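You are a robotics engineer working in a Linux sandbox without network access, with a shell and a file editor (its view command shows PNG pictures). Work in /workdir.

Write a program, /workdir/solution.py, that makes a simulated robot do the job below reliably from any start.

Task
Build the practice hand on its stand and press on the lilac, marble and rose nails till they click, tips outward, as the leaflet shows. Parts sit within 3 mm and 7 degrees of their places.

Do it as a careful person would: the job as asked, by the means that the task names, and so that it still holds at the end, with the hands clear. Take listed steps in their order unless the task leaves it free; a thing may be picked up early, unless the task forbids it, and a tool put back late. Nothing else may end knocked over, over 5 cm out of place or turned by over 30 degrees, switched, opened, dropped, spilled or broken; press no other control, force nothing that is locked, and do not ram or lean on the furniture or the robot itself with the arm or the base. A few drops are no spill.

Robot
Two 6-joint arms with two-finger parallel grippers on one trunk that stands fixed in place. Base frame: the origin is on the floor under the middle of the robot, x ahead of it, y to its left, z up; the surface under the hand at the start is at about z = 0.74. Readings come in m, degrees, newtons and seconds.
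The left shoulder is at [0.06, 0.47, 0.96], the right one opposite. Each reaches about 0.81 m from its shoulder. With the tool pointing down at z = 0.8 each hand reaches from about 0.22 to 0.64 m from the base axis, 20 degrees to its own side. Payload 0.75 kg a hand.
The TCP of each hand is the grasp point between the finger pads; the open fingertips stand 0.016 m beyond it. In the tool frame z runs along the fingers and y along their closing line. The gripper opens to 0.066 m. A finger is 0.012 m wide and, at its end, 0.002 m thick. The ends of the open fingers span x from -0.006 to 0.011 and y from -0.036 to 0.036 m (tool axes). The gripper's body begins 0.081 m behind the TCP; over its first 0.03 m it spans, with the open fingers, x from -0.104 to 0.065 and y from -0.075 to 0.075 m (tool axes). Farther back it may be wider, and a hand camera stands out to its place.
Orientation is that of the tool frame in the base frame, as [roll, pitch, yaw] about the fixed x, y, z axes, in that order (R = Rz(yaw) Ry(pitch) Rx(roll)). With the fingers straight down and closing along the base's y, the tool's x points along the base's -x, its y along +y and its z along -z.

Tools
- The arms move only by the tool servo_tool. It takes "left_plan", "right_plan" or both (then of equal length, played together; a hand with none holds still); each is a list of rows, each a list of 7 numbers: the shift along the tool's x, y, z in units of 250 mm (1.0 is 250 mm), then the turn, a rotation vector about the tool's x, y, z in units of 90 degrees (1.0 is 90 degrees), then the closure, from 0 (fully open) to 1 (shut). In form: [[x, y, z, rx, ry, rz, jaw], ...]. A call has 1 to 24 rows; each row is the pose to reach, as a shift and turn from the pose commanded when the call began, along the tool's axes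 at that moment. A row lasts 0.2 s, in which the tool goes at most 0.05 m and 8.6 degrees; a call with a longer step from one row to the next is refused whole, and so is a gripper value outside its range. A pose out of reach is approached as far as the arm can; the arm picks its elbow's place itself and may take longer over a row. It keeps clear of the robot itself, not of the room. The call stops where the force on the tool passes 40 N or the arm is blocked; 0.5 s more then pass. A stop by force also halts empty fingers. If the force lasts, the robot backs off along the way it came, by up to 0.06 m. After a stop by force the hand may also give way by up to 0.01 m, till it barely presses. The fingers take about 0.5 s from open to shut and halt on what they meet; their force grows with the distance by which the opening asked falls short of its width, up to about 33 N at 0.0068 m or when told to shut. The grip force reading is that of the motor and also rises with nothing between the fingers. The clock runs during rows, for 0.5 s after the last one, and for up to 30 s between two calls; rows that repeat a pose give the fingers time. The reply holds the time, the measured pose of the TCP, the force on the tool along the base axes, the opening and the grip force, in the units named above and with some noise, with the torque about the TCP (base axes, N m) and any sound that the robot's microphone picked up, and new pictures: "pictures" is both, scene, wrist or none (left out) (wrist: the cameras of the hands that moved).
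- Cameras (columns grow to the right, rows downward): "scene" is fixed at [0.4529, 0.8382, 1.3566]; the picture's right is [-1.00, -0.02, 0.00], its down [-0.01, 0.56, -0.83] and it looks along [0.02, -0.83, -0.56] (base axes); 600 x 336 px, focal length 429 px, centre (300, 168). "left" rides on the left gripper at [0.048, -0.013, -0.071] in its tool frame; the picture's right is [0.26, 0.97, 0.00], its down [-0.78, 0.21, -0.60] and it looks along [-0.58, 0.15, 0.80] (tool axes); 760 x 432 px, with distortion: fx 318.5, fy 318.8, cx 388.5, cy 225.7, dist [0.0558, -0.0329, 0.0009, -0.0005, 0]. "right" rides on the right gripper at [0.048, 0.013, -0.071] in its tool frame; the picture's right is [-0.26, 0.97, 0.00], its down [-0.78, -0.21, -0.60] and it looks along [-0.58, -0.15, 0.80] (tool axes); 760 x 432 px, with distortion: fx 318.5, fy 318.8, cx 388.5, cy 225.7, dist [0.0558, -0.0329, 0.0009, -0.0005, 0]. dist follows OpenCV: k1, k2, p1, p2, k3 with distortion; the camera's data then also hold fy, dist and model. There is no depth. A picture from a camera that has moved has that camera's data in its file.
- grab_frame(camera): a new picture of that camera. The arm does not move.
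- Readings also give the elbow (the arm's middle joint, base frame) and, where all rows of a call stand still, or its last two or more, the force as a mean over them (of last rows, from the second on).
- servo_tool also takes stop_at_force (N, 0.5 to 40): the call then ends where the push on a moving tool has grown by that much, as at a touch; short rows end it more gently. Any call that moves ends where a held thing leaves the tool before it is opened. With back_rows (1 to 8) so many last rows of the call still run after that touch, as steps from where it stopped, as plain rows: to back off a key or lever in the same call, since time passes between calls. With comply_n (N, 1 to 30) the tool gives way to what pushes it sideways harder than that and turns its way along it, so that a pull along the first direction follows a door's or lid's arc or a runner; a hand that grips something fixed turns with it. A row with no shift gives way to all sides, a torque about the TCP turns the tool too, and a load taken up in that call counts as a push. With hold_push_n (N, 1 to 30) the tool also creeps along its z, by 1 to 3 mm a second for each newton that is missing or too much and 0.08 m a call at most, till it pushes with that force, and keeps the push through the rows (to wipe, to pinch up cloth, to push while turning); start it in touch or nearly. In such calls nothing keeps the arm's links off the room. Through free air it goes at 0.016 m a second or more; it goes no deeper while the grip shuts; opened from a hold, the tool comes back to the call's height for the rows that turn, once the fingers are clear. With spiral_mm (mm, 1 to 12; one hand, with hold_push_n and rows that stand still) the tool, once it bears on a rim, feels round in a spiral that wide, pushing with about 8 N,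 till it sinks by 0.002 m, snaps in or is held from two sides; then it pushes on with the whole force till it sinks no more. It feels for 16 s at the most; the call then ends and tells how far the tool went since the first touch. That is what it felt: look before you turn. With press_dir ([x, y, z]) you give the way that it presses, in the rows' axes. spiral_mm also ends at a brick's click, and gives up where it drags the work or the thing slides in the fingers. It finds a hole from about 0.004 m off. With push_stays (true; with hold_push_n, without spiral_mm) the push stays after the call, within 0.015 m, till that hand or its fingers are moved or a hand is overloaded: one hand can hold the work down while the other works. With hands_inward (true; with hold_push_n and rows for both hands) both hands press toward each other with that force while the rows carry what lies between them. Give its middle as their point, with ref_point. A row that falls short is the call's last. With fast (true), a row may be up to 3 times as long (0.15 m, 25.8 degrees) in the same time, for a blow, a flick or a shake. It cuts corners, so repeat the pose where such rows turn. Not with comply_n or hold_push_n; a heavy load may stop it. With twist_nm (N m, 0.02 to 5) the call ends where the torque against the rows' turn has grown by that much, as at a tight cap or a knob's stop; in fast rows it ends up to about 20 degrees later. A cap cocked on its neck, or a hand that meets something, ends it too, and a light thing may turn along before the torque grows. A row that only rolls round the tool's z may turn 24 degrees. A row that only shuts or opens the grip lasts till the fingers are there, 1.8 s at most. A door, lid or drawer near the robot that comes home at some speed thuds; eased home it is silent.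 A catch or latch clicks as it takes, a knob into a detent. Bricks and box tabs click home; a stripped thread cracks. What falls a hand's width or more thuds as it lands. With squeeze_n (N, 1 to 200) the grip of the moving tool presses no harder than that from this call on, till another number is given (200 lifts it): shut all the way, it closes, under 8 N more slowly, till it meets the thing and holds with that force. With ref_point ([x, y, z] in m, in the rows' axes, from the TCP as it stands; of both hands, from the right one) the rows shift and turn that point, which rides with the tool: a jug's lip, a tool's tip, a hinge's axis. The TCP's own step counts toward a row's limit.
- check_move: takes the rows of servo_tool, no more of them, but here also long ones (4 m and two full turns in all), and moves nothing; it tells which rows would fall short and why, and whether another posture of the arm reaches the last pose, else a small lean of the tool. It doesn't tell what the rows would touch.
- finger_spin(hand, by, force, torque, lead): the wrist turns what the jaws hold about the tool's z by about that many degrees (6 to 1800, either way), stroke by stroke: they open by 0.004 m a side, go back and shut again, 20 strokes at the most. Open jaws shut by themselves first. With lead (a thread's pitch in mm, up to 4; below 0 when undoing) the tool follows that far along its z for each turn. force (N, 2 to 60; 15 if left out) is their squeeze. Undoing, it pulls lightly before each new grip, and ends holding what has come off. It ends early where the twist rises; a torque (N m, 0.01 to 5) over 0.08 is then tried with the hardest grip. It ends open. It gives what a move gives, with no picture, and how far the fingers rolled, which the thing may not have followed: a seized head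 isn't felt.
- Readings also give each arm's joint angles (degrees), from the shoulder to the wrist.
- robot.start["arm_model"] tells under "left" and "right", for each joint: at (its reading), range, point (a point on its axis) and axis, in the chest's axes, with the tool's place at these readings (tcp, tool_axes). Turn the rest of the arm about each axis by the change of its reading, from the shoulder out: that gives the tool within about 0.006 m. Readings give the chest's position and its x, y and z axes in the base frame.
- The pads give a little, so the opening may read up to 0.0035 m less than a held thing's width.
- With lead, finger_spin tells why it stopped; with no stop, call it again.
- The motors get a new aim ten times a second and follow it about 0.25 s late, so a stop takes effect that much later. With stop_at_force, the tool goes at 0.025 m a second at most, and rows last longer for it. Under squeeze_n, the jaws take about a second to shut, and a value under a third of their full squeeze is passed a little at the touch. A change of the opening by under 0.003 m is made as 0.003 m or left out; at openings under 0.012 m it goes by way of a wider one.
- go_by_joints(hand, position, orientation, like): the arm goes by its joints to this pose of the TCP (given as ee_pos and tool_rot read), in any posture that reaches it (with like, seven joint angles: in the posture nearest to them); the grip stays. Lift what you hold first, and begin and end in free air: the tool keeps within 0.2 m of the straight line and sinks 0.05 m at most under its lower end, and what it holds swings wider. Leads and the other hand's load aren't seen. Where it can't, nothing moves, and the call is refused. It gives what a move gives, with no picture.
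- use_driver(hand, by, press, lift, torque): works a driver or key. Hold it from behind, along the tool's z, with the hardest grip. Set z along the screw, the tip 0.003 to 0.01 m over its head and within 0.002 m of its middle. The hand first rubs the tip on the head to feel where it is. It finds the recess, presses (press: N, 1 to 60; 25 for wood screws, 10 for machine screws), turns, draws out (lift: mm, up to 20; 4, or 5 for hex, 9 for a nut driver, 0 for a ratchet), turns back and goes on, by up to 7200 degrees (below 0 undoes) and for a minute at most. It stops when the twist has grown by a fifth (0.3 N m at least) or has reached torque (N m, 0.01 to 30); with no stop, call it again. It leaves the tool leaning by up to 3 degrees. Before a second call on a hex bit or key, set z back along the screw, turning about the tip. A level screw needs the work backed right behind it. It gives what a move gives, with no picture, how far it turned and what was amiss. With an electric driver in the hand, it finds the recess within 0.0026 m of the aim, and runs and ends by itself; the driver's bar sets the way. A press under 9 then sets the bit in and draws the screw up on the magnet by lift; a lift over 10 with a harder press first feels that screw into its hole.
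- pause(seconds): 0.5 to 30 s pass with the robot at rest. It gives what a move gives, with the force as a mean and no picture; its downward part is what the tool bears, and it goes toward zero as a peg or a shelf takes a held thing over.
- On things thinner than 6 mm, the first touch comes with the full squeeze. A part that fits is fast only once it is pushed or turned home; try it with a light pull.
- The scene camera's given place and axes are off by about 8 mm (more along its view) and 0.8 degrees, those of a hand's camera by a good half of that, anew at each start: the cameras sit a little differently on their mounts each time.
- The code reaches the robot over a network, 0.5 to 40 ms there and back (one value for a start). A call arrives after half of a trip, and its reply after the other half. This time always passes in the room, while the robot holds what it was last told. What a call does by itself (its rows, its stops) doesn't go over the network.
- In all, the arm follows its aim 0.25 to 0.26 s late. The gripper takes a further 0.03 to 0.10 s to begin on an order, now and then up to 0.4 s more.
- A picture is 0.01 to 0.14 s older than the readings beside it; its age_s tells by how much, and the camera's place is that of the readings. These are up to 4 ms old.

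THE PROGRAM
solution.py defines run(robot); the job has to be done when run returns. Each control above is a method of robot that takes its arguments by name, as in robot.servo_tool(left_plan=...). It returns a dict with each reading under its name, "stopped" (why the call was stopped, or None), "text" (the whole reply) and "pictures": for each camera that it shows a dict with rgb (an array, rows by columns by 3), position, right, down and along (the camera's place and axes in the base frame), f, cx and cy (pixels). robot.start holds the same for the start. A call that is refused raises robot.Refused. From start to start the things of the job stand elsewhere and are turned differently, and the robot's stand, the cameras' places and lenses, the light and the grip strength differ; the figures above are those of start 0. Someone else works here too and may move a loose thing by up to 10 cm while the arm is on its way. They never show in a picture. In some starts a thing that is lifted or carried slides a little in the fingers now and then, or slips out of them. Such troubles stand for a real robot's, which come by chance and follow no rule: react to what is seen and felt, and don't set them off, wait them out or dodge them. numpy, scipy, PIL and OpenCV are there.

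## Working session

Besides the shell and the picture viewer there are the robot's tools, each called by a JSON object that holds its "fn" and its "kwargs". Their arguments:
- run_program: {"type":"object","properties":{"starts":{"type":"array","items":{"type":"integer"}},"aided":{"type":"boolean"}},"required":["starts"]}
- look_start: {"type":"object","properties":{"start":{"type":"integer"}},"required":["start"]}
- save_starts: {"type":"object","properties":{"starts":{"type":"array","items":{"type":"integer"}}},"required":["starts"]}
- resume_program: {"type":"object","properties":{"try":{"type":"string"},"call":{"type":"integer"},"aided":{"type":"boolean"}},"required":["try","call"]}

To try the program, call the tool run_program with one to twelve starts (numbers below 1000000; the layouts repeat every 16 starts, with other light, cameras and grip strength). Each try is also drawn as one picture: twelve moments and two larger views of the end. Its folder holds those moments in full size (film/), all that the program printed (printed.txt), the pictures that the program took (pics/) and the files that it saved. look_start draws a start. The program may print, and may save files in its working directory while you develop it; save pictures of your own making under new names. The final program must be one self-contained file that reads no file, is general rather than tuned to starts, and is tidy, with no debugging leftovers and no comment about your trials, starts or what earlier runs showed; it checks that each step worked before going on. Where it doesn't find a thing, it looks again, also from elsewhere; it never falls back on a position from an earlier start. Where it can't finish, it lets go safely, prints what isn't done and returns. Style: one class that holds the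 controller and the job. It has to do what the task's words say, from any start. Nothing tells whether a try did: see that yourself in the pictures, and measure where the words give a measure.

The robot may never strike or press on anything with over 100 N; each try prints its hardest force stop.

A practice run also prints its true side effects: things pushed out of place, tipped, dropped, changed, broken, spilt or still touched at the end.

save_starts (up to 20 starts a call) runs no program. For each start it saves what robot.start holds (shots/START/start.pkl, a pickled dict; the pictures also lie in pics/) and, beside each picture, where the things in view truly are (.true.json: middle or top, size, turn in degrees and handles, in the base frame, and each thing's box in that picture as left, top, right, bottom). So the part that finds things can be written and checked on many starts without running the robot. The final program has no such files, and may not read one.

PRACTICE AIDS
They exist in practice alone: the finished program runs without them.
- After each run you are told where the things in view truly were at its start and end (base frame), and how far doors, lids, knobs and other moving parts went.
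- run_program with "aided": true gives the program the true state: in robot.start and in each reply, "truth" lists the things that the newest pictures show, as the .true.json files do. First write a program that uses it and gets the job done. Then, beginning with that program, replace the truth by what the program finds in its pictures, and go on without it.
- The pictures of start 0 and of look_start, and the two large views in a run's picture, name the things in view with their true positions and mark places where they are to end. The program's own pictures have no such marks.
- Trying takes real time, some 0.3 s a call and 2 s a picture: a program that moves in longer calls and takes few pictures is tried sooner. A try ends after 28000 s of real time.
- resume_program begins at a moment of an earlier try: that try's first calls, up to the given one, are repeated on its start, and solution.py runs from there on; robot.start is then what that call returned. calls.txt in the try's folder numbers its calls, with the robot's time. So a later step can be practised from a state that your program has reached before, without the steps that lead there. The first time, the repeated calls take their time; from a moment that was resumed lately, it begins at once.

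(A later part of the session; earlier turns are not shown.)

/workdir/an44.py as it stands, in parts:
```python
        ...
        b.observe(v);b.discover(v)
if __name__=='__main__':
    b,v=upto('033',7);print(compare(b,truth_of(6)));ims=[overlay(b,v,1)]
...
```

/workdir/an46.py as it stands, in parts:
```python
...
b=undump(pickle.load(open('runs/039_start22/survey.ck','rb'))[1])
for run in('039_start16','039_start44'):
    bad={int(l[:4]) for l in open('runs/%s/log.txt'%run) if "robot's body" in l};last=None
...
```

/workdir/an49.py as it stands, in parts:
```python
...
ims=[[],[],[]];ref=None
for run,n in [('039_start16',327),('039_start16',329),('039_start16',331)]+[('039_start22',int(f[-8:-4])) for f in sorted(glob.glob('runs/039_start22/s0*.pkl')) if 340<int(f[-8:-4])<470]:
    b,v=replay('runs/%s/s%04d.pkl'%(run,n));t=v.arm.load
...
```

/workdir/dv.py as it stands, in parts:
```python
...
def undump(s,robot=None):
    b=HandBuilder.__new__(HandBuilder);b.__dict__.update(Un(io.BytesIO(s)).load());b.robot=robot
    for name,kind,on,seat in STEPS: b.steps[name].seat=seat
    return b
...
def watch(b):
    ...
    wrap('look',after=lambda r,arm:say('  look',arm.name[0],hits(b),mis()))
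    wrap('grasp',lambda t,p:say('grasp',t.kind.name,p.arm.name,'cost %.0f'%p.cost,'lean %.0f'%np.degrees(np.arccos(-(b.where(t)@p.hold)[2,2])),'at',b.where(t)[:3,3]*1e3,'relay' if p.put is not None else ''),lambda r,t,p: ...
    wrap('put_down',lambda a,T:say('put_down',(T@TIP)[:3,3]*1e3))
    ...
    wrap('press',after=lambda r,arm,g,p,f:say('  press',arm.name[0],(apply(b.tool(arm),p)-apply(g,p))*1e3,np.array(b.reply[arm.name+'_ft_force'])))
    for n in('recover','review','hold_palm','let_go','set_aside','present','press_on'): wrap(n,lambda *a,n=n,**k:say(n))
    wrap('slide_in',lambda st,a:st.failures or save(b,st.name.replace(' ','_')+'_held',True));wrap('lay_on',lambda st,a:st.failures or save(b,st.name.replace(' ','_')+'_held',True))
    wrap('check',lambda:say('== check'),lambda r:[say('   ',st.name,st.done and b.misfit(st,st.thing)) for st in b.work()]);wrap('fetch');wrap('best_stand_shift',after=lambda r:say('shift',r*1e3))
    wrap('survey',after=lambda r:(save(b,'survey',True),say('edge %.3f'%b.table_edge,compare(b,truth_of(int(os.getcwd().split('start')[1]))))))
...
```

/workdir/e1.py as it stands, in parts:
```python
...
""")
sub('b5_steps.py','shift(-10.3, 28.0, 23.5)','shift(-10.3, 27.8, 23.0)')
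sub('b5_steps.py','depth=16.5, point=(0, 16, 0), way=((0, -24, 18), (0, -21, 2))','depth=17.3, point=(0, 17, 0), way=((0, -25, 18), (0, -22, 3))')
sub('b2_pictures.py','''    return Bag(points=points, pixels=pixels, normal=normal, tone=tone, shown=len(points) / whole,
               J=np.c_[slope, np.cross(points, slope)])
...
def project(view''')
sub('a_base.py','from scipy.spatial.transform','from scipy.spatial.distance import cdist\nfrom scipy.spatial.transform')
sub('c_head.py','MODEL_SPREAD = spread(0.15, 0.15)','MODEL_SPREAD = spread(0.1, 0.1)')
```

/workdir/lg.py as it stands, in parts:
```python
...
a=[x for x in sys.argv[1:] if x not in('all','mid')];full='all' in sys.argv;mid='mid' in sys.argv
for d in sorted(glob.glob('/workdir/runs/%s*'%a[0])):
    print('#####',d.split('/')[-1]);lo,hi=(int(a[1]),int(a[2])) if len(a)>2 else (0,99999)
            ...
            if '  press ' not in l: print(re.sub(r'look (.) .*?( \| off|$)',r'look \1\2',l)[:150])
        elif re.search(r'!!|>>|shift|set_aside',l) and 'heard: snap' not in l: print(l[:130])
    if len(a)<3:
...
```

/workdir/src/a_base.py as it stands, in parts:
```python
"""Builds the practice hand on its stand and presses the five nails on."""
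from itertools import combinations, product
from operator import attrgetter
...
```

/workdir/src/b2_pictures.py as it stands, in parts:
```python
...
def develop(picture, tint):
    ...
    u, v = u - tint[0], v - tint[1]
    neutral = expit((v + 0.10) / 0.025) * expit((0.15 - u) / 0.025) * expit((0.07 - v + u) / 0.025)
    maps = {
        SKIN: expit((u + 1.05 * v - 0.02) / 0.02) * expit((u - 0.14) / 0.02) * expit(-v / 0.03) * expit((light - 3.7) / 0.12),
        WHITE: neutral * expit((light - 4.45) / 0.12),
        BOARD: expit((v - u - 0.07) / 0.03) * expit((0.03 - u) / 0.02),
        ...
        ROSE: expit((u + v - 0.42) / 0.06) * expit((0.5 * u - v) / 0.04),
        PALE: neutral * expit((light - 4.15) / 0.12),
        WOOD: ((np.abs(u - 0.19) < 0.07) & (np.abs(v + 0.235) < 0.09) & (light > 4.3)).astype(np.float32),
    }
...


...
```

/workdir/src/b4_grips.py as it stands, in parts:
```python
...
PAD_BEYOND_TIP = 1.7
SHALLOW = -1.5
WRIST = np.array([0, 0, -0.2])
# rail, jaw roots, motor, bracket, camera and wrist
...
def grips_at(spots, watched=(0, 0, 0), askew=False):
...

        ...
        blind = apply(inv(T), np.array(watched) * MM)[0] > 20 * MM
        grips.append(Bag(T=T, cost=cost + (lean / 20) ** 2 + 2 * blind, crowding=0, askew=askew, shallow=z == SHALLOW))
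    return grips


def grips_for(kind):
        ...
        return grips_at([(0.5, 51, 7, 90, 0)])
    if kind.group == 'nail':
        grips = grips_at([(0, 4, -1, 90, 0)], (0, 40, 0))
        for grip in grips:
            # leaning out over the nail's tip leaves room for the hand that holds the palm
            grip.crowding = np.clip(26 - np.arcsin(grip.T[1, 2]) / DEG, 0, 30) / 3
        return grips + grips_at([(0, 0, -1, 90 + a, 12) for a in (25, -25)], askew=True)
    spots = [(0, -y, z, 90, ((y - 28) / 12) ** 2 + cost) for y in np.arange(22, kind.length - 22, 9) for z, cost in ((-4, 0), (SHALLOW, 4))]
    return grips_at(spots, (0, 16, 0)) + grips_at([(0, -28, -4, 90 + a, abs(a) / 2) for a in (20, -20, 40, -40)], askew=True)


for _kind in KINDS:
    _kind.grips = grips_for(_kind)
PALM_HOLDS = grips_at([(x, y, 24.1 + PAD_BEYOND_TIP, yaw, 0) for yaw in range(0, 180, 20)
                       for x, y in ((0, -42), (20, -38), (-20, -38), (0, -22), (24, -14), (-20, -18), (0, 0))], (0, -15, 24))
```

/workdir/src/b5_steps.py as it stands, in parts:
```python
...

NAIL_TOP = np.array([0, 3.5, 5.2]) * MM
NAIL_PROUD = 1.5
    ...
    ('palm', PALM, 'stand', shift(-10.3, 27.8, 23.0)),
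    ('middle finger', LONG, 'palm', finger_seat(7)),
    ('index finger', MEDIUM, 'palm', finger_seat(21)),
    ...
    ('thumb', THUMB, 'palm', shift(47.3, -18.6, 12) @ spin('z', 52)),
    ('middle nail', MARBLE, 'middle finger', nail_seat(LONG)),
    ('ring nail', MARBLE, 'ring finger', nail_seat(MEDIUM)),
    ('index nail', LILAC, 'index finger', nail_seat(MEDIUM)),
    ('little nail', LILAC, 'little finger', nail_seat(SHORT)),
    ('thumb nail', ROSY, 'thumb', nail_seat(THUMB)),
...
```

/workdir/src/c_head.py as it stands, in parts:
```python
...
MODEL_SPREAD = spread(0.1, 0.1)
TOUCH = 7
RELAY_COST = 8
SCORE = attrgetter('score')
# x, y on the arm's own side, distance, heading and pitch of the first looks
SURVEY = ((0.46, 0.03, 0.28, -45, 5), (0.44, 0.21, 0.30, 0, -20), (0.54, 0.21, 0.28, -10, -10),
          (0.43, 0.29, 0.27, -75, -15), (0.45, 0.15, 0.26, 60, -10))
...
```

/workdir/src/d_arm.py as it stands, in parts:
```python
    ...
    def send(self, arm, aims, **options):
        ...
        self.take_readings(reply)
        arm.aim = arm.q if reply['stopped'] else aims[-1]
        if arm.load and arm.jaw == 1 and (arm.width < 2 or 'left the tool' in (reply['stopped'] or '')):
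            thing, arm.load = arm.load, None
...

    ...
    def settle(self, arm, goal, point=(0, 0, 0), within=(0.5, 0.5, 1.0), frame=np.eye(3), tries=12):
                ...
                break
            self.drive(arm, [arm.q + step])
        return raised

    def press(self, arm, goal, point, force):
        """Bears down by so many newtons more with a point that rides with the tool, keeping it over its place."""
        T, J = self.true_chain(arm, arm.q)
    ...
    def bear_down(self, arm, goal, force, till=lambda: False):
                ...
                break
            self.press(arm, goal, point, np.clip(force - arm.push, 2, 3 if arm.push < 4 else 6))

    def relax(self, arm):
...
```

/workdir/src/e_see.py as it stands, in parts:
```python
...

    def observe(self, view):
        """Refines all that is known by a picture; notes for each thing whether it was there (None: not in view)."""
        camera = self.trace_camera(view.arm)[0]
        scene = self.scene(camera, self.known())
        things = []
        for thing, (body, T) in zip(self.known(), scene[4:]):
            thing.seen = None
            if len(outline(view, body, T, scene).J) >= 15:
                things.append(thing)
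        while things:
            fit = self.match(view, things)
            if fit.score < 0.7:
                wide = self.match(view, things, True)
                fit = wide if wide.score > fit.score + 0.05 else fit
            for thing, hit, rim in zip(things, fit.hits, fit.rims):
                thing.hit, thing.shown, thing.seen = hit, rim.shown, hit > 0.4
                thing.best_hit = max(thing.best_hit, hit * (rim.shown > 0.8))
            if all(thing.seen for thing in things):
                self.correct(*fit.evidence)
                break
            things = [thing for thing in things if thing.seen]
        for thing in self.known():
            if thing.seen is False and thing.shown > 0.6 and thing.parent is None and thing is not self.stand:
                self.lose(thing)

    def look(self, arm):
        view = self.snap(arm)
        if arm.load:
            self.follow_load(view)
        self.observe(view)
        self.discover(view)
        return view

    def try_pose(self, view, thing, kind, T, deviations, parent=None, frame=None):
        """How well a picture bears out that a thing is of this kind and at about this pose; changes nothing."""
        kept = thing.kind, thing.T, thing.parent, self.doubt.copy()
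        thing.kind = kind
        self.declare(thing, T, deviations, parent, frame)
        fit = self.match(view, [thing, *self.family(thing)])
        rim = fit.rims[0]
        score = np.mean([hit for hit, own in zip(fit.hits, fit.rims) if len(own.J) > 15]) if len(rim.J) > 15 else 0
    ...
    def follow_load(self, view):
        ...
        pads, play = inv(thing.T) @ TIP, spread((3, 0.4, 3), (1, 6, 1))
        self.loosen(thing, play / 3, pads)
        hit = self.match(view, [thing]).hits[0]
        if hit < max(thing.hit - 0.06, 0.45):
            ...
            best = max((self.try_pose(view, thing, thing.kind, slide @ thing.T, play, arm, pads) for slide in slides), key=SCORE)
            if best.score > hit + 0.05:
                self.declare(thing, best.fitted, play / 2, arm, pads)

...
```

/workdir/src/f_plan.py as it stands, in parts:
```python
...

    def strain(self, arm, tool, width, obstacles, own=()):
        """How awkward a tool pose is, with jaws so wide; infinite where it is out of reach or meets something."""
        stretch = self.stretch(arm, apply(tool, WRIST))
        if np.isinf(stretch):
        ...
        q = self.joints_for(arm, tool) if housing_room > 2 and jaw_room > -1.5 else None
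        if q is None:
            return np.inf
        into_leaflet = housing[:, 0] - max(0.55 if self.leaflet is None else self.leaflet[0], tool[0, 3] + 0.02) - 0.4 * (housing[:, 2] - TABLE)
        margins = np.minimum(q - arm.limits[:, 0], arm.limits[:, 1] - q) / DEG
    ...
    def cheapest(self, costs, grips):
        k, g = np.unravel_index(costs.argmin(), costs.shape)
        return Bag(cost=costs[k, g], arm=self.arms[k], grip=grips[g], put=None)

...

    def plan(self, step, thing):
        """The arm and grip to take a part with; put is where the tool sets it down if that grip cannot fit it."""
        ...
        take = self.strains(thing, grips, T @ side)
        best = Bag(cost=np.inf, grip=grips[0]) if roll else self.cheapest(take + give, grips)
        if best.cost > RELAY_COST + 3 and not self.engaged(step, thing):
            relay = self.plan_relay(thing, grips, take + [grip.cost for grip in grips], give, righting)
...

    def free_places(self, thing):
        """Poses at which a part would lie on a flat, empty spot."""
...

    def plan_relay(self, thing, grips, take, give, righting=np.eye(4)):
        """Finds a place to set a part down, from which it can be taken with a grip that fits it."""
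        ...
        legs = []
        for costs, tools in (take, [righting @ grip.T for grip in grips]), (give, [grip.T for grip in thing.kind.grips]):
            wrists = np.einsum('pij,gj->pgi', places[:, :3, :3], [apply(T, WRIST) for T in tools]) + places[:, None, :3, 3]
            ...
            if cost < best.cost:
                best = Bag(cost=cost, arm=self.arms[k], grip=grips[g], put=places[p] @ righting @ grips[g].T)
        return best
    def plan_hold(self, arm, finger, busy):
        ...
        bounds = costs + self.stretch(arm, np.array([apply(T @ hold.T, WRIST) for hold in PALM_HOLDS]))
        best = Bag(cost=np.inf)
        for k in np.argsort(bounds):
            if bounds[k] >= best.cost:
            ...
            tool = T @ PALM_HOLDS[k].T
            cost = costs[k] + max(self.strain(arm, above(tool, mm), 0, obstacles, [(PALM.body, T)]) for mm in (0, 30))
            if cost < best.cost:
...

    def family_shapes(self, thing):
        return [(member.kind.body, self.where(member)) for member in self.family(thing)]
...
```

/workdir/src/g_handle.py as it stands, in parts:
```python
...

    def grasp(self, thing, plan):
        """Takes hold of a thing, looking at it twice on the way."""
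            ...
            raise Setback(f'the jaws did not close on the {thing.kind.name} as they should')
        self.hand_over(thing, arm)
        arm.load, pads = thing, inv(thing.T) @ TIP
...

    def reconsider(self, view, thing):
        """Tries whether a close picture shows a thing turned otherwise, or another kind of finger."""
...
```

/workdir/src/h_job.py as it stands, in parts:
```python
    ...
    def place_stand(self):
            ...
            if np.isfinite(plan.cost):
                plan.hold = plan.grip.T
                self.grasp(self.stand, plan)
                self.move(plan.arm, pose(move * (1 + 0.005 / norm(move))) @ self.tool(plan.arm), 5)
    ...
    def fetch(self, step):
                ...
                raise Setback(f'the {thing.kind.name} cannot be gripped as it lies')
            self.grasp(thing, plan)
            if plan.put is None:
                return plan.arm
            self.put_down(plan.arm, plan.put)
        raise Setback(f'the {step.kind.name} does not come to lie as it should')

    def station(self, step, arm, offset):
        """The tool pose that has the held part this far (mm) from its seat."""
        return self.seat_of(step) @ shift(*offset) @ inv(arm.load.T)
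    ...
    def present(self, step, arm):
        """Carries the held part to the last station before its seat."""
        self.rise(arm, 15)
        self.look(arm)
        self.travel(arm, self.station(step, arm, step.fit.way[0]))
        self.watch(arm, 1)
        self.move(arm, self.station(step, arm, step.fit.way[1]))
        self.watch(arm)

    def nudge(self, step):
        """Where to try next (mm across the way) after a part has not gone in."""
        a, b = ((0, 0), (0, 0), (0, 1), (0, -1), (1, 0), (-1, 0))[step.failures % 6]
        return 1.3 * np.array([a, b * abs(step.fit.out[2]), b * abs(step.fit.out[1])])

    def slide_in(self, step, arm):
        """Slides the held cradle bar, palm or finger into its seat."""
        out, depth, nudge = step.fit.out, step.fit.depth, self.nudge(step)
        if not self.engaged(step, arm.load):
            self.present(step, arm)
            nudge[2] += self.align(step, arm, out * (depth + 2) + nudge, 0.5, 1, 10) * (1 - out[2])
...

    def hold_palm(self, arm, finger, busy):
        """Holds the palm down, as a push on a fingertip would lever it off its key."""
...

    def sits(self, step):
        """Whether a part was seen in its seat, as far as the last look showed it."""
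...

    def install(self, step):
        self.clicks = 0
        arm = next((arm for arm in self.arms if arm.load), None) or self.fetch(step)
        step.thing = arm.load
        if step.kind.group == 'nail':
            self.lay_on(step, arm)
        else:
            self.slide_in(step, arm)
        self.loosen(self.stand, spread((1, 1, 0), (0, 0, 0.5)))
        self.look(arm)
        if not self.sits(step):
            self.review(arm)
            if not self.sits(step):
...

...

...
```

```bash
cd /workdir && cp -r src src_v3 && python3 - <<'P'
from ed import *
# pale
sub('b2_pictures.py',"        PALE: neutral * expit((light - 4.15) / 0.12),\n","        PALE: np.clip((0.35 - np.hypot(1.4 * u, v)) / 0.2, 0, 1) * warm * expit((light - 4.0) / 0.15),\n")
sub('b2_pictures.py',"    neutral = expit((v + 0.10) / 0.025) * expit((0.15 - u) / 0.025) * expit((0.07 - v + u) / 0.025)\n","    warm = expit((0.07 - v + u) / 0.025)\n")
sub('b2_pictures.py',"WHITE: neutral * expit(","WHITE: expit((v + 0.10) / 0.025) * expit((0.15 - u) / 0.025) * warm * expit(")
sub('b5_steps.py','np.array([0, 3.5, 5.2])','np.array([0, 4.5, 5.2])')
# grips
between('b4_grips.py',"    if kind.group == 'nail':\n","for _kind in KINDS:",'''    if kind.group == 'nail':
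        return nail_grips(4, -1) + grips_at([(0, 0, -1, 90 + a, 12) for a in (25, -25)], askew=True)
    spots = [(0, -y, z, 90, ((y - 28) / 12) ** 2 + cost) for y in np.arange(22, kind.length - 22, 9) for z, cost in ((-4, 0), (-1.5, 4))]
    return grips_at(spots, (0, 16, 0)) + grips_at([(0, -28, -4, 90 + a, abs(a) / 2) for a in (20, -20, 40, -40)], askew=True)


def nail_grips(y, z):
    """Leaning out over the nail's tip leaves room for the hand that holds the palm."""
    grips = grips_at([(0, y, z, 90, 0)], (0, 40, 0))
    for grip in grips:
        grip.crowding = np.clip(26 - np.arcsin(grip.T[1, 2]) / DEG, 0, 30) / 3
    return grips


''')
sub('b4_grips.py',"SHALLOW = -1.5\n","")
sub('b4_grips.py',", askew=askew, shallow=z == SHALLOW))",", askew=askew))")
sub('b4_grips.py',"PALM_HOLDS = ","ROOT_GRIPS = grips_at([(0, -7, -4, 90, 0)], (0, -30, 0))\nNAIL_PRESSES = nail_grips(0, 0)\nPALM_HOLDS = ")
sub('c_head.py',"TOUCH = 7\n","TOUCH = 7\n# the front and the top of the robot's own platform, which the hands keep clear of\nPLATFORM = np.array([0.185, 0.85])\nPRESS_DEPTH = 35\n")
sub('c_head.py',"        self.clicks = 0\n","        self.clicks = 0\n        self.shunned = Counter()\n")
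sub('a_base.py',"from itertools","from collections import Counter\nfrom itertools")
# arm
sub('d_arm.py',"        arm.aim = arm.q if reply['stopped'] else aims[-1]\n","        arm.aim = arm.q if reply['stopped'] or 'out of reach' in reply['text'] else aims[-1]\n")
sub('d_arm.py',"""            self.drive(arm, [arm.q + step])
        return raised
""","""            self.drive(arm, [arm.q + step])
        if norm(apply(above(goal, raised), point) - apply(self.tool(arm), point)) > 6 * MM:
            raise Setback(f'the {arm.name} hand does not get to its place')
        return raised
""")
sub('d_arm.py',"""                break
            self.press(""","""                break
            if (apply(goal, point) - apply(self.tool(arm), point))[2] > 8 * MM:
                raise Setback(f'the {arm.name} hand finds nothing to press on')
            self.press(""")
# seeing
between('e_see.py',"    def observe(self, view):","    def look(self, arm):",'''    def observe(self, view):
        """Refines all that is known by a picture; notes for each thing whether it was there (None: not in view)."""
        camera = self.trace_camera(view.arm)[0]
        scene = self.scene(camera, self.known())
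        in_view = []
        for thing, (body, T) in zip(self.known(), scene[4:]):
            thing.seen = None
            if len(outline(view, body, T, scene).J) >= 15:
                in_view.append(thing)
        things = in_view
        while things:
            fit = self.match(view, things)
            if fit.score < 0.7:
                wide = self.match(view, things, True)
                fit = wide if wide.score > fit.score + 0.05 else fit
            for thing, hit, rim in zip(things, fit.hits, fit.rims):
                thing.hit, thing.shown, thing.seen = hit, rim.shown, bool(hit > 0.4)
                thing.best_hit = max(thing.best_hit, hit * (rim.shown > 0.8))
            if all(thing.seen for thing in things):
                self.correct(*fit.evidence)
                break
            things = [thing for thing in things if thing.seen]
        for thing in in_view:
            if thing.hit < 0.55 and thing.shown > 0.25 and not any(arm.load is thing for arm in self.arms):
                self.follow_nudge(view, thing)
        for thing in in_view:
            if thing.T is not None and thing.parent is None and thing is not self.stand and not self.family(thing):
                if not thing.seen and thing.shown > 0.6 or self.is_double(thing):
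                    self.lose(thing)

    def follow_nudge(self, view, thing):
        """Tries whether a thing that fits its picture badly has been pushed a little."""
        before = self.doubt.copy()
        self.loosen(thing, spread((2.5, 2.5, 0.3), (0.3, 0.3, 3)))
        fit = self.match(view, [thing], True)
        if fit.hits[0] > max(thing.hit + 0.12, 0.55):
            self.correct(*fit.evidence)
            thing.hit, thing.seen = fit.hits[0], True
        else:
            self.doubt = before

    def is_double(self, thing):
        """Whether a thing is believed to lie where a like thing, which fits better, is."""
        middles = apply(self.where(thing), thing.kind.body.middles)
        return any(other is not thing and other.kind.group == thing.kind.group and other.seen and other.hit >= thing.hit
                   and distance_to(other.kind.body, apply(inv(self.where(other)), middles)) < -MM for other in self.known())

''')
sub('e_see.py',"        self.loosen(thing, play / 3, pads)\n","        self.loosen(thing, play / (6 if thing.kind.group == 'nail' else 3), pads)\n")
sub('e_see.py',"if best.score > hit + 0.05:","if best.score > max(hit + 0.08, 0.58):")
# planning
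sub('f_plan.py','''    def strain(self, arm, tool, width, obstacles, own=()):
        """How awkward a tool pose is, with jaws so wide; infinite where it is out of reach or meets something."""
''','''    def strain(self, arm, tool, width, obstacles, own=(), depth=0):
        """How awkward a tool pose is, with jaws so wide and a command so deep; infinite if out of reach or blocked."""
''')
sub('f_plan.py',"""        if q is None:
            return np.inf
        into_leaflet""","""        platform_room = -1 if q is None else (apply(above(self.chain(arm, q)[0], -depth), HOUSING)[:, ::2] - PLATFORM).max(1).min() / MM
        if platform_room < 0:
            return np.inf
        into_leaflet""")
sub('f_plan.py',"""        return stretch + (max(0, 20 - housing_room) / 6) ** 2 + max(0, 2 - jaw_room) ** 2 + (max(0, into_leaflet.max()) / 0.01) ** 2 + \\
            np.sum((np.maximum(0, 20 - margins) / 10) ** 2) + (max(0, 30 - q[4] / DEG) / 10) ** 2
""","""        lacks = np.r_[(20 - housing_room) / 6, 2 - jaw_room, (16 - platform_room) / 6, into_leaflet.max() / 0.01,
                      (20 - margins) / 10, (30 - q[4] / DEG) / 10]
        return stretch + np.sum(np.maximum(lacks, 0) ** 2)
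""")
between('f_plan.py',"    def plan(self, step, thing):","    def free_places",'''    def taking_costs(self, thing, grips, side=np.eye(4)):
        """For each arm and grip, how awkward it is to take a thing with it; grips that have failed cost more."""
        failures = [[self.shunned[arm.name, id(grip)] for grip in grips] for arm in self.arms]
        return self.strains(thing, grips, self.where(thing) @ side) + 3 * np.array(failures)

    def plan(self, step, thing):
        """The arm and grip to take a part with; put is where the tool sets it down if that grip cannot fit it."""
        T, grips, give = self.where(thing), thing.kind.grips, self.fitting_costs(step, thing)
        if thing.kind.group == 'finger' and T[2, 2] < 0.6:
            return self.plan_turnover(thing, give)
        take = self.taking_costs(thing, grips)
        best = self.cheapest(take + give, grips)
        if self.engaged(step, thing):
            best.hold = shift(z=2 * (thing.kind.group == 'nail')) @ best.hold
        elif best.cost > RELAY_COST + 3:
            best = min(best, self.plan_relay(thing, grips, take + [grip.cost for grip in grips], give), key=COST)
        return best

    def plan_turnover(self, thing, give):
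        """For a finger that has rolled over: one hand takes it by its root and offers it to the other in the air."""
        T, grips = self.where(thing), thing.kind.grips
        roll = 90 * round(np.arctan2(-T[2, 0], T[2, 2]) / (90 * DEG))
        side = spin('y', -roll)
        take = self.taking_costs(thing, ROOT_GRIPS, side) + [grip.cost for grip in ROOT_GRIPS]
        give = np.minimum(give, 2 * RELAY_COST) + [np.inf if grip.askew or apply(grip.T, TIP[:3, 3])[1] > -0.03 else grip.cost for grip in grips]
        best = Bag(cost=np.inf)
        for (k, arm), x, y, yaw in product(enumerate(self.arms), (0.32, 0.39), (-0.05, 0.05), (60, 90, 120, 240, 270, 300)):
            air, taker = pose((x, y, 0.89)) @ spin('z', yaw) @ spin('y', roll / 2), self.other(arm)
            for first in np.argsort(take[k])[:4]:
                hold = side @ ROOT_GRIPS[first].T
                if take[k, first] >= best.cost or (air @ hold)[1, 2] * arm.side > 0:
                    continue
                offer = take[k, first] + self.strain(arm, air @ hold, 20, [])
                for second in np.argsort(give[1 - k])[:6]:
                    cost = offer + give[1 - k, second]
                    if cost < best.cost:
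                        cost += sum(self.strain(taker, air @ shift(z=mm) @ grips[second].T, width, [(OTHER_HAND, air @ hold)])
                                    for mm, width in ((0, 26), (38, 66)))
                    if cost < best.cost:
                        best = Bag(cost=cost, arm=arm, grip=ROOT_GRIPS[first], hold=hold, put=None, air=air,
                                   then=Bag(arm=taker, grip=grips[second], hold=grips[second].T))
        return best

''')
sub('f_plan.py',"grip=grips[g], put=None)","grip=grips[g], hold=grips[g].T, put=None, then=None)")
sub('f_plan.py',"def plan_relay(self, thing, grips, take, give, righting=np.eye(4)):","def plan_relay(self, thing, grips, take, give):")
sub('f_plan.py',"(take, [righting @ grip.T for grip in grips])","(take, [grip.T for grip in grips])")
sub('f_plan.py',"        best = Bag(cost=np.inf, grip=grips[0])\n        detour","        best = Bag(cost=np.inf)\n        detour")
sub('f_plan.py',"grip=grips[g], put=places[p] @ righting @ grips[g].T)","grip=grips[g], hold=grips[g].T, put=places[p] @ grips[g].T, then=None)")
sub('f_plan.py',"max(self.strain(arm, above(tool, mm), 0, obstacles, [(PALM.body, T)]) for mm in (0, 30))","max(self.strain(arm, above(tool, mm), 0, obstacles, [(PALM.body, T)], PRESS_DEPTH) for mm in (0, 30))")
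sub('f_plan.py',"    def family_shapes(",'''    def plan_press(self, nail):
        """The arm and the turn of its tool to press a nail with, and where the other hand holds the palm."""
        T, options = self.where(nail), []
        for arm, press in product(self.arms, NAIL_PRESSES):
            tool = self.pressing_pose(nail, T @ press.T)
            change = norm(to_twist(inv(self.tool(arm)) @ tool) / spread(200, 30))
            cost = press.cost + press.crowding + min(change, 2) + 3 * self.shunned[arm.name, id(press)]
            options.append(Bag(cost=cost + self.strain(arm, tool, 0, self.obstacles(nail.parent), depth=PRESS_DEPTH), arm=arm, press=press, tool=tool))
        best = Bag(cost=np.inf)
        for option in sorted(options, key=COST)[:8]:
            if option.cost + 4 < best.cost:
                option.hold = self.plan_hold(self.other(option.arm), nail.parent, [above(option.tool, mm) for mm in (0, 20)])
                option.cost += option.hold.cost
                best = min(best, option, key=COST)
        return best

    def pressing_pose(self, nail, turn):
        """The pose, turned like this, in which shut jaws touch a nail's top."""
        return pose(apply(self.where(nail), NAIL_TOP) - turn[:3, :3] @ lowest_corner(turn), turn[:3, :3])

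    def family_shapes(''')
sub('c_head.py',"SCORE = attrgetter('score')","SCORE, COST = attrgetter('score'), attrgetter('cost')")
# handling
between('g_handle.py',"    def grasp(self, thing, plan):","        self.hand_over(thing, arm)",'''    def reach_for(self, thing, plan, aloft):
        """Brings the open jaws around a thing, looking at it twice on the way."""
        arm, expected = plan.arm, self.where(thing)
        up = expected[:3, 2] if aloft else np.array([0, 0, 1])

        def over(mm):
            return pose(up * mm * MM) @ self.where(thing) @ plan.hold

        self.set_jaws(arm, 66)
        hover = self.aim_camera(arm, over(0), self.middle(thing), 0.155 + thing.kind.body.radius / 3)
        self.travel(arm, hover if self.joints_for(arm, hover) is not None else over(50))
        self.loosen(thing, spread((2, 2, 0.5), (1, 1, 3)))
        view = self.look(arm)
        if thing.T is not None and thing.parent is None and thing is not self.stand:
            self.reconsider(view, thing)
        self.confirm(thing, expected)
        height = next((mm for mm in (22, 30, 38) if self.room(apply(over(mm), jaw_points(66)), self.obstacles()) > 6), 46)
        self.move(arm, over(38 if aloft else height), 10)
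        self.look(arm)
        self.confirm(thing, expected)
        self.set_jaws(arm, 45 if plan.grip.askew else self.opening(over(0), thing))
        self.settle(arm, over(height - 6), within=(1, 1, 1.5 if aloft else 3))
        if thing.kind.group == 'nail' and self.middle(thing)[2] < TABLE + 0.015:
            # the pads have to rest on the surface to get low enough on a nail that lies flat
            self.move(arm, over(5), 5)
            self.settle(arm, over(4), TIP[:3, 3], (0.8, 0.8, 0.8), tries=6)
            self.bear_down(arm, over(0), 6)
        else:
            self.move(arm, over(2), 5)
            self.settle(arm, over(0), TIP[:3, 3], (0.8, 0.8, 0.7), tries=6)

    def grasp(self, thing, plan):
        """Takes hold of a thing on the table or in the other hand."""
        arm, aloft = plan.arm, self.other(plan.arm).load is thing
        if not aloft:
            self.park(self.other(arm))
        self.shunned[arm.name, id(plan.grip)] += 1
        self.reach_for(thing, plan, aloft)
        self.set_jaws(arm, 0)
        if not (arm.width > 8 and (plan.grip.askew or thing is self.stand or abs(arm.width + 1 - thing.kind.width) < 3 + thing.kind.width / 15)):
            self.set_jaws(arm, arm.width + 25)
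            raise Setback(f'the jaws did not close on the {thing.kind.name} as they should')
        self.shunned[arm.name, id(plan.grip)] -= 1
''')
sub('g_handle.py',"    def reconsider(self, view, thing):",'''    def pass_over(self, thing, plan):
        """Offers the held part to the other hand; puts it back if that does not take it."""
        giver, taker, origin = plan.arm, plan.then.arm, self.tool(plan.arm)
        try:
            self.rise(giver, 30)
            self.travel(giver, plan.air @ plan.hold)
            self.look(giver)
            self.grasp(thing, plan.then)
        except Setback:
            self.draw_back(taker)
            if giver.load:
                self.put_down(giver, origin)
            raise
        giver.load = None
        self.set_jaws(giver, giver.width + 14)
        self.draw_back(giver)

    def draw_back(self, arm):
        self.move(arm, self.tool(arm) @ shift(z=-45), 8)
        self.park(arm)

    def reconsider(self, view, thing):''')
# job
sub('h_job.py',"                plan.hold = plan.grip.T\n","")
sub('h_job.py',"""            self.grasp(thing, plan)
            if plan.put is None:
                return plan.arm
            self.put_down(plan.arm, plan.put)
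""","""            self.grasp(thing, plan)
            if plan.then:
                self.pass_over(thing, plan)
                return plan.then.arm
            if plan.put is None:
                return plan.arm
            self.put_down(plan.arm, plan.put)
""")
between('h_job.py',"        self.rise(arm, 15)\n        self.look(arm)","    def nudge(",'''        self.rise(arm, 15)
        self.look(arm)
        if np.isinf(self.strain(arm, self.station(step, arm, step.fit.way[1]), arm.width, self.obstacles(arm.load))):
            self.set_aside(arm, step)
            raise Setback(f'the {step.kind.name} cannot be fitted as it lies in the jaws')
        for finger in self.family(self.stand):
            if finger.kind.group == 'finger':
                self.loosen(finger, spread((0.1, 0.5, 0.1), (0.1, 0.3, 1.5)), shift(y=8))
        seen = False
        for go, offset, play in zip((self.travel, self.move), step.fit.way, (1, 0)):
            go(arm, self.station(step, arm, offset))
            self.watch(arm, play)
            seen = seen or step.on.thing.seen
        if step.kind.group == 'nail' and not seen:
            raise Setback(f'the {step.on.name} is not where it was')

''')
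between('h_job.py',"    def hold_palm(","    def sits(",'''    def hold_palm(self, arm, palm, hold):
        """Holds the palm down, as a push on a fingertip would lever it off its key."""
        self.set_jaws(arm, 66)
        self.travel(arm, above(self.where(palm) @ hold, 30))
        self.look(arm)
        self.set_jaws(arm, 0)
        goal = self.where(palm) @ hold
        self.move(arm, above(goal, 3), 5)
        self.settle(arm, above(goal, 1), TIP[:3, 3], (2, 2, 1.5), tries=4)
        self.bear_down(arm, goal, 26)

    def press_on(self, step):
        """Presses on the laid nail with shut jaws till it clicks."""
        nail, plan = step.thing, self.plan_press(step.thing)
        if np.isinf(plan.cost):
            raise Setback(f'the {step.name} cannot be pressed as the stand is placed')
        arm, helper = plan.arm, self.other(plan.arm)
        self.shunned[arm.name, id(plan.press)] += 1
        if norm(to_twist(inv(self.tool(arm)) @ plan.tool) / spread(30, 8)) > 1:
            self.park(helper)
            self.travel(arm, above(plan.tool, 18))
            self.look(arm)
        self.hold_palm(helper, nail.parent.parent, plan.hold.T)
        self.set_jaws(arm, 0)
        self.move(arm, above(self.pressing_pose(nail, plan.tool), 6))
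        self.loosen(self.stand, spread((0.7, 0.7, 0), (0, 0, 0.3)))
        self.look(arm)
        goal = self.pressing_pose(nail, plan.tool)
        self.settle(arm, above(goal, 1), lowest_corner(goal), (0.7, 0.9, 1), self.where(nail)[:3, :3])
        self.bear_down(arm, goal, 33, lambda: self.clicks)
        if self.clicks:
            step.done, nail.T = True, nail.T @ shift(z=-NAIL_PROUD)
        for hand in arm, helper:
            self.rise(hand, 25)
            self.set_jaws(hand, 66)
        self.park(helper)
        if not self.clicks:
            raise Setback(f'the {step.name} did not click')

''')
between('h_job.py',"    def install(self, step):","    def trust_seat(",'''    def install(self, step):
        """Fits a part and makes sure that it sits; a nail that already lies in its place is only pressed on."""
        self.clicks = 0
        if not (step.thing and step.thing.parent is step.on.thing and step.thing.seen and self.sits(step)):
            self.undo(step)
            arm = next((arm for arm in self.arms if arm.load), None) or self.fetch(step)
            step.thing = arm.load
            if step.kind.group == 'nail':
                self.lay_on(step, arm)
            else:
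                self.slide_in(step, arm)
            self.loosen(self.stand, spread((1, 1, 0), (0, 0, 0.5)))
            self.look(arm)
            if not self.sits(step):
                self.review(arm)
                if not self.sits(step):
                    raise Setback(f'the {step.name} does not sit in its place')
        if step.kind.group == 'nail':
            self.press_on(step)
        step.done = True
        self.trust_seat(step)

''')
sub('h_job.py',"""        if step.on and self.clicks and step.kind.group == 'nail':
            step.done = True
        elif step.on:
            self.undo(step)
""","""        if step.on and step.kind.group == 'nail' and self.clicks:
            step.done = True
""")
sub('h_job.py',"""        if thing and thing.parent is step.on.thing:
            self.lose(thing) if thing.seen is False else self.hand_over(thing, None)
""","""        if thing and thing.parent is step.on.thing:
            self.hand_over(thing, None)
            if thing.seen is False and not self.family(thing):
                self.lose(thing)
""")
sub('h_job.py',"""        troubled = False
        for _ in range(10):""","""        troubled = False
        self.shunned.clear()
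        for _ in range(10):""")
s=open('dv.py').read()
s=s.replace("b.robot=robot\n","b.robot=robot;b.__dict__.setdefault('shunned',Counter())\n")
s=s.replace("'present','press_on')","'present','press_on','pass_over')")
s=s.replace("'relay' if p.put is not None else ''","'relay' if getattr(p,'put',None) is not None else ''").replace("'cost %.0f'%p.cost","'cost %.0f'%getattr(p,'cost',0)")
s=s.replace("    wrap('fetch');","""    wrap('fetch');wrap('plan_press',after=lambda r,n:say('  plan_press',r.cost,np.isfinite(r.cost) and (r.arm.name,round(r.hold.cost,1),'lean %.0f'%np.degrees(np.arccos(-r.tool[2,2])))))
    fl=b.follow_load
    def fl2(v):
        t=v.arm.load;T0=t.T.copy();h=t.hit;fl(v)
        if not np.allclose(T0,t.T): say('  SLIDE',t.kind.name,'%.2f'%h,tw(inv(T0)@t.T))
    b.follow_load=fl2;fn=b.follow_nudge
    def fn2(v,t):
        T0=t.T.copy();h=t.hit;fn(v,t)
        if t.hit!=h: say('  NUDGE',t.kind.name,'%.2f %.2f'%(h,t.hit),tw(inv(T0)@t.T))
    b.follow_nudge=fn2
    """)
open('dv.py','w').write(s)
P
sed -i 's/|set_aside/|set_aside|SLIDE|NUDGE|pass_over/' lg.py
./build.sh; cat > an51.py <<'P'
from dv import *
def ck(p): return undump(pickle.load(open(glob.glob('/workdir/runs/'+p.replace('/','*/')+'.ck')[0],'rb'))[1])
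if __name__=='__main__':
    b,v=replay('runs/039_start34/s0134.pkl');t=get(b,LONG);b.observe(v);b.reconsider(v,t);print(b.where(t)[:3,2],t.hit)
    t0=time.time();p=b.plan(b.steps['middle finger'],t);print(time.time()-t0,p.cost,p.arm.name,p.air[:3,3],heading(p.air),tw(p.hold),tw(p.then.hold))
    for a,T in((p.arm,p.air@p.hold),(p.then.arm,p.air@p.then.hold)): print(b.joints_for(a,T)/DEG,T[:3,2],T[:3,0])
    for n in(329,331):
        b,v=replay('runs/039_start16/s%04d.pkl'%n);t=v.arm.load
        if n==329: T=t.T.copy()
        t.T=T.copy();b.follow_load(v);b.observe(v);print(hits(b),tw(inv(T)@t.T))
    for run,n,nm in(('039_start22',358,'middle nail'),('039_start22',551,'little nail'),('039_start16',327,'middle nail'),('039_start44',430,'middle nail')):
        f=[f for f in sorted(glob.glob('runs/%s/s0*.pkl'%run)) if int(f[-8:-4])<=n][-1];b,v=replay(f)
        for st in b.work()[7:]:
            t=get(b,st.kind);T0,p0=t.T,t.parent;t.T,t.parent=st.seat,st.on.thing
            t0=time.time();p=b.plan_press(t);t.T,t.parent=T0,p0;print(run,st.name,'%.1fs %.1f'%(time.time()-t0,p.cost),np.isfinite(p.cost) and (p.arm.name,round(p.hold.cost,1),p.tool[:3,2]*10))
P
python3 an51.py
```

```text
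[-0.1  1.  -0. ] 0.8618828289874829
2.888017416000366 4.307701503800216 right [ 0.4 -0.1  0.9] 119.99999999999999 [-13.8  -1.1   0.   81.5  45.2  45.2] [  -0.   -32.5   13.6 -118.7  118.7   16.7]
[ 40.6  22.3 108.3  85.3  27.4 -46.7] [ 0.2  0.8 -0.6] [-0.9 -0.1 -0.4]
[  46.1   33.9   84.2   52.2   32.  -150.5] [ 0.1 -0.7 -0.7] [ 0.9  0.3 -0.2]
stan:0.50/0.3 crad:0.41/0.4 palm:0.64/0.2 long:0.39/0.3 medi:0.54/0.5 medi:0.64/0.4 shor:0.68/0.5 marb:0.05/0.1 marb:0.66/0.5 [ 0.  -0.  -0.  -0.3 -0.  -0. ]
stan:0.54/0.3 crad:0.64/0.5 palm:0.47/0.1 medi:0.70/0.4 medi:0.85/0.3 shor:0.56/0.5 marb:0.58/0.6 [-0.  -0.3  0.1  0.  -0.  -0.1]
039_start22 middle nail 0.2s inf False
039_start22 ring nail 3.2s 10.7 ('left', np.float64(6.1), array([ 5.3, -0.6, -8.4]))
039_start22 index nail 3.5s 8.0 ('right', np.float64(4.9), array([ 4.9,  2. , -8.5]))
039_start22 little nail 5.4s 12.1 ('left', np.float64(7.3), array([ 5.1, -1.7, -8.5]))
039_start22 thumb nail 5.8s 10.9 ('right', np.float64(5.8), array([ 3.2,  4.3, -8.5]))
039_start22 middle nail 4.1s 8.6 ('right', np.float64(4.0), array([ 5.2,  0.9, -8.5]))
039_start22 ring nail 3.0s 9.2 ('left', np.float64(6.1), array([ 5.2, -0.7, -8.5]))
039_start22 index nail 3.6s 9.4 ('right', np.float64(4.8), array([ 4.9,  2. , -8.5]))
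039_start22 little nail 3.0s 10.3 ('left', np.float64(7.4), array([ 5. , -1.6, -8.5]))
039_start22 thumb nail 5.4s 11.2 ('right', np.float64(5.8), array([ 3.2,  4.3, -8.5]))
039_start16 middle nail 3.7s 7.7 ('right', np.float64(3.8), array([ 5.2,  1.2, -8.5]))
039_start16 ring nail 2.6s 11.5 ('left', np.float64(7.0), array([ 5.3, -0.1, -8.5]))
039_start16 index nail 4.8s 8.6 ('right', np.float64(4.7), array([ 4.8,  2.3, -8.5]))
039_start16 little nail 4.4s 12.3 ('left', np.float64(8.4), array([ 3.9, -1. , -9.1]))
039_start16 thumb nail 5.6s 9.9 ('right', np.float64(5.0), array([ 2.8,  4.5, -8.5]))
039_start44 middle nail 18.9s 24.7 ('left', np.float64(7.8), array([ 4.1,  0.4, -9.1]))
039_start44 ring nail 22.2s 28.5 ('left', np.float64(9.7), array([ 3.9, -0.6, -9.2]))
039_start44 index nail 18.6s 22.1 ('left', np.float64(8.7), array([-1.3, -0.5, -9.9]))
039_start44 little nail 23.7s 35.1 ('left', np.float64(16.8), array([ 3.8, -1.3, -9.2]))
039_start44 thumb nail 6.5s 8.5 ('left', np.float64(4.2), array([-3.8, -4.7, -8. ]))
```

```bash
cd /workdir && ls && wc -l src/*.py && cat devrun.py && cat build.sh
```

```text
__pycache__
an1.py
an10.py
an11.py
an12.py
an13.py
an14.py
an15.py
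an16.py
an17.py
an18.py
an19.py
an2.py
an20.py
an21.py
an22.py
an23.py
an24.py
an25.py
an26.py
an27.py
an28.py
an29.py
an3.py
an30.py
an31.py
an32.py
an33.py
an34.py
an35.py
an36.py
an37.py
an38.py
an39.py
an4.py
an40.py
an41.py
an42.py
an43.py
an44.py
an45.py
an46.py
an47.py
an48.py
an49.py
an5.py
an50.py
an51.py
an6.py
an7.py
an8.py
an9.py
bodyB.pkl
build.sh
bundle.py
cal.py
core.py
dev.py
devrun.py
dv.py
e1.py
ed.py
fing.pkl
fit2.py
fitdev.py
job.py
job_v1.py
lg.py
m_cams.pkl
m_jaw.pkl
nail.pkl
ortho.py
palm.pkl
pics
runs
sheet.py
shots
show.py
solution.py
src
src_v1
src_v2
src_v3
start0
up.py
v
xp.py
   74 src/a_base.py
  130 src/b1_shapes.py
  242 src/b2_pictures.py
   36 src/b3_kinds.py
   71 src/b4_grips.py
   38 src/b5_steps.py
   45 src/c_head.py
  237 src/d_arm.py
  269 src/e_see.py
  221 src/f_plan.py
  178 src/g_handle.py
  337 src/h_job.py
    2 src/z_run.py
 1880 total
import sys; sys.path.insert(0,'/workdir')
from dv import *
def run(robot):
    watch(HandBuilder(Tap(robot))).run()
#!/bin/bash
cd /workdir; python3 - <<'P'
import glob
parts=[open(f).read().rstrip('\n') for f in sorted(glob.glob('src/*.py'))]
out=parts[0]
for p in parts[1:]: out+=('\n\n' if p.startswith('    ') else '\n\n\n')+p
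open('job.py','w').write(out+'\n')
P
```

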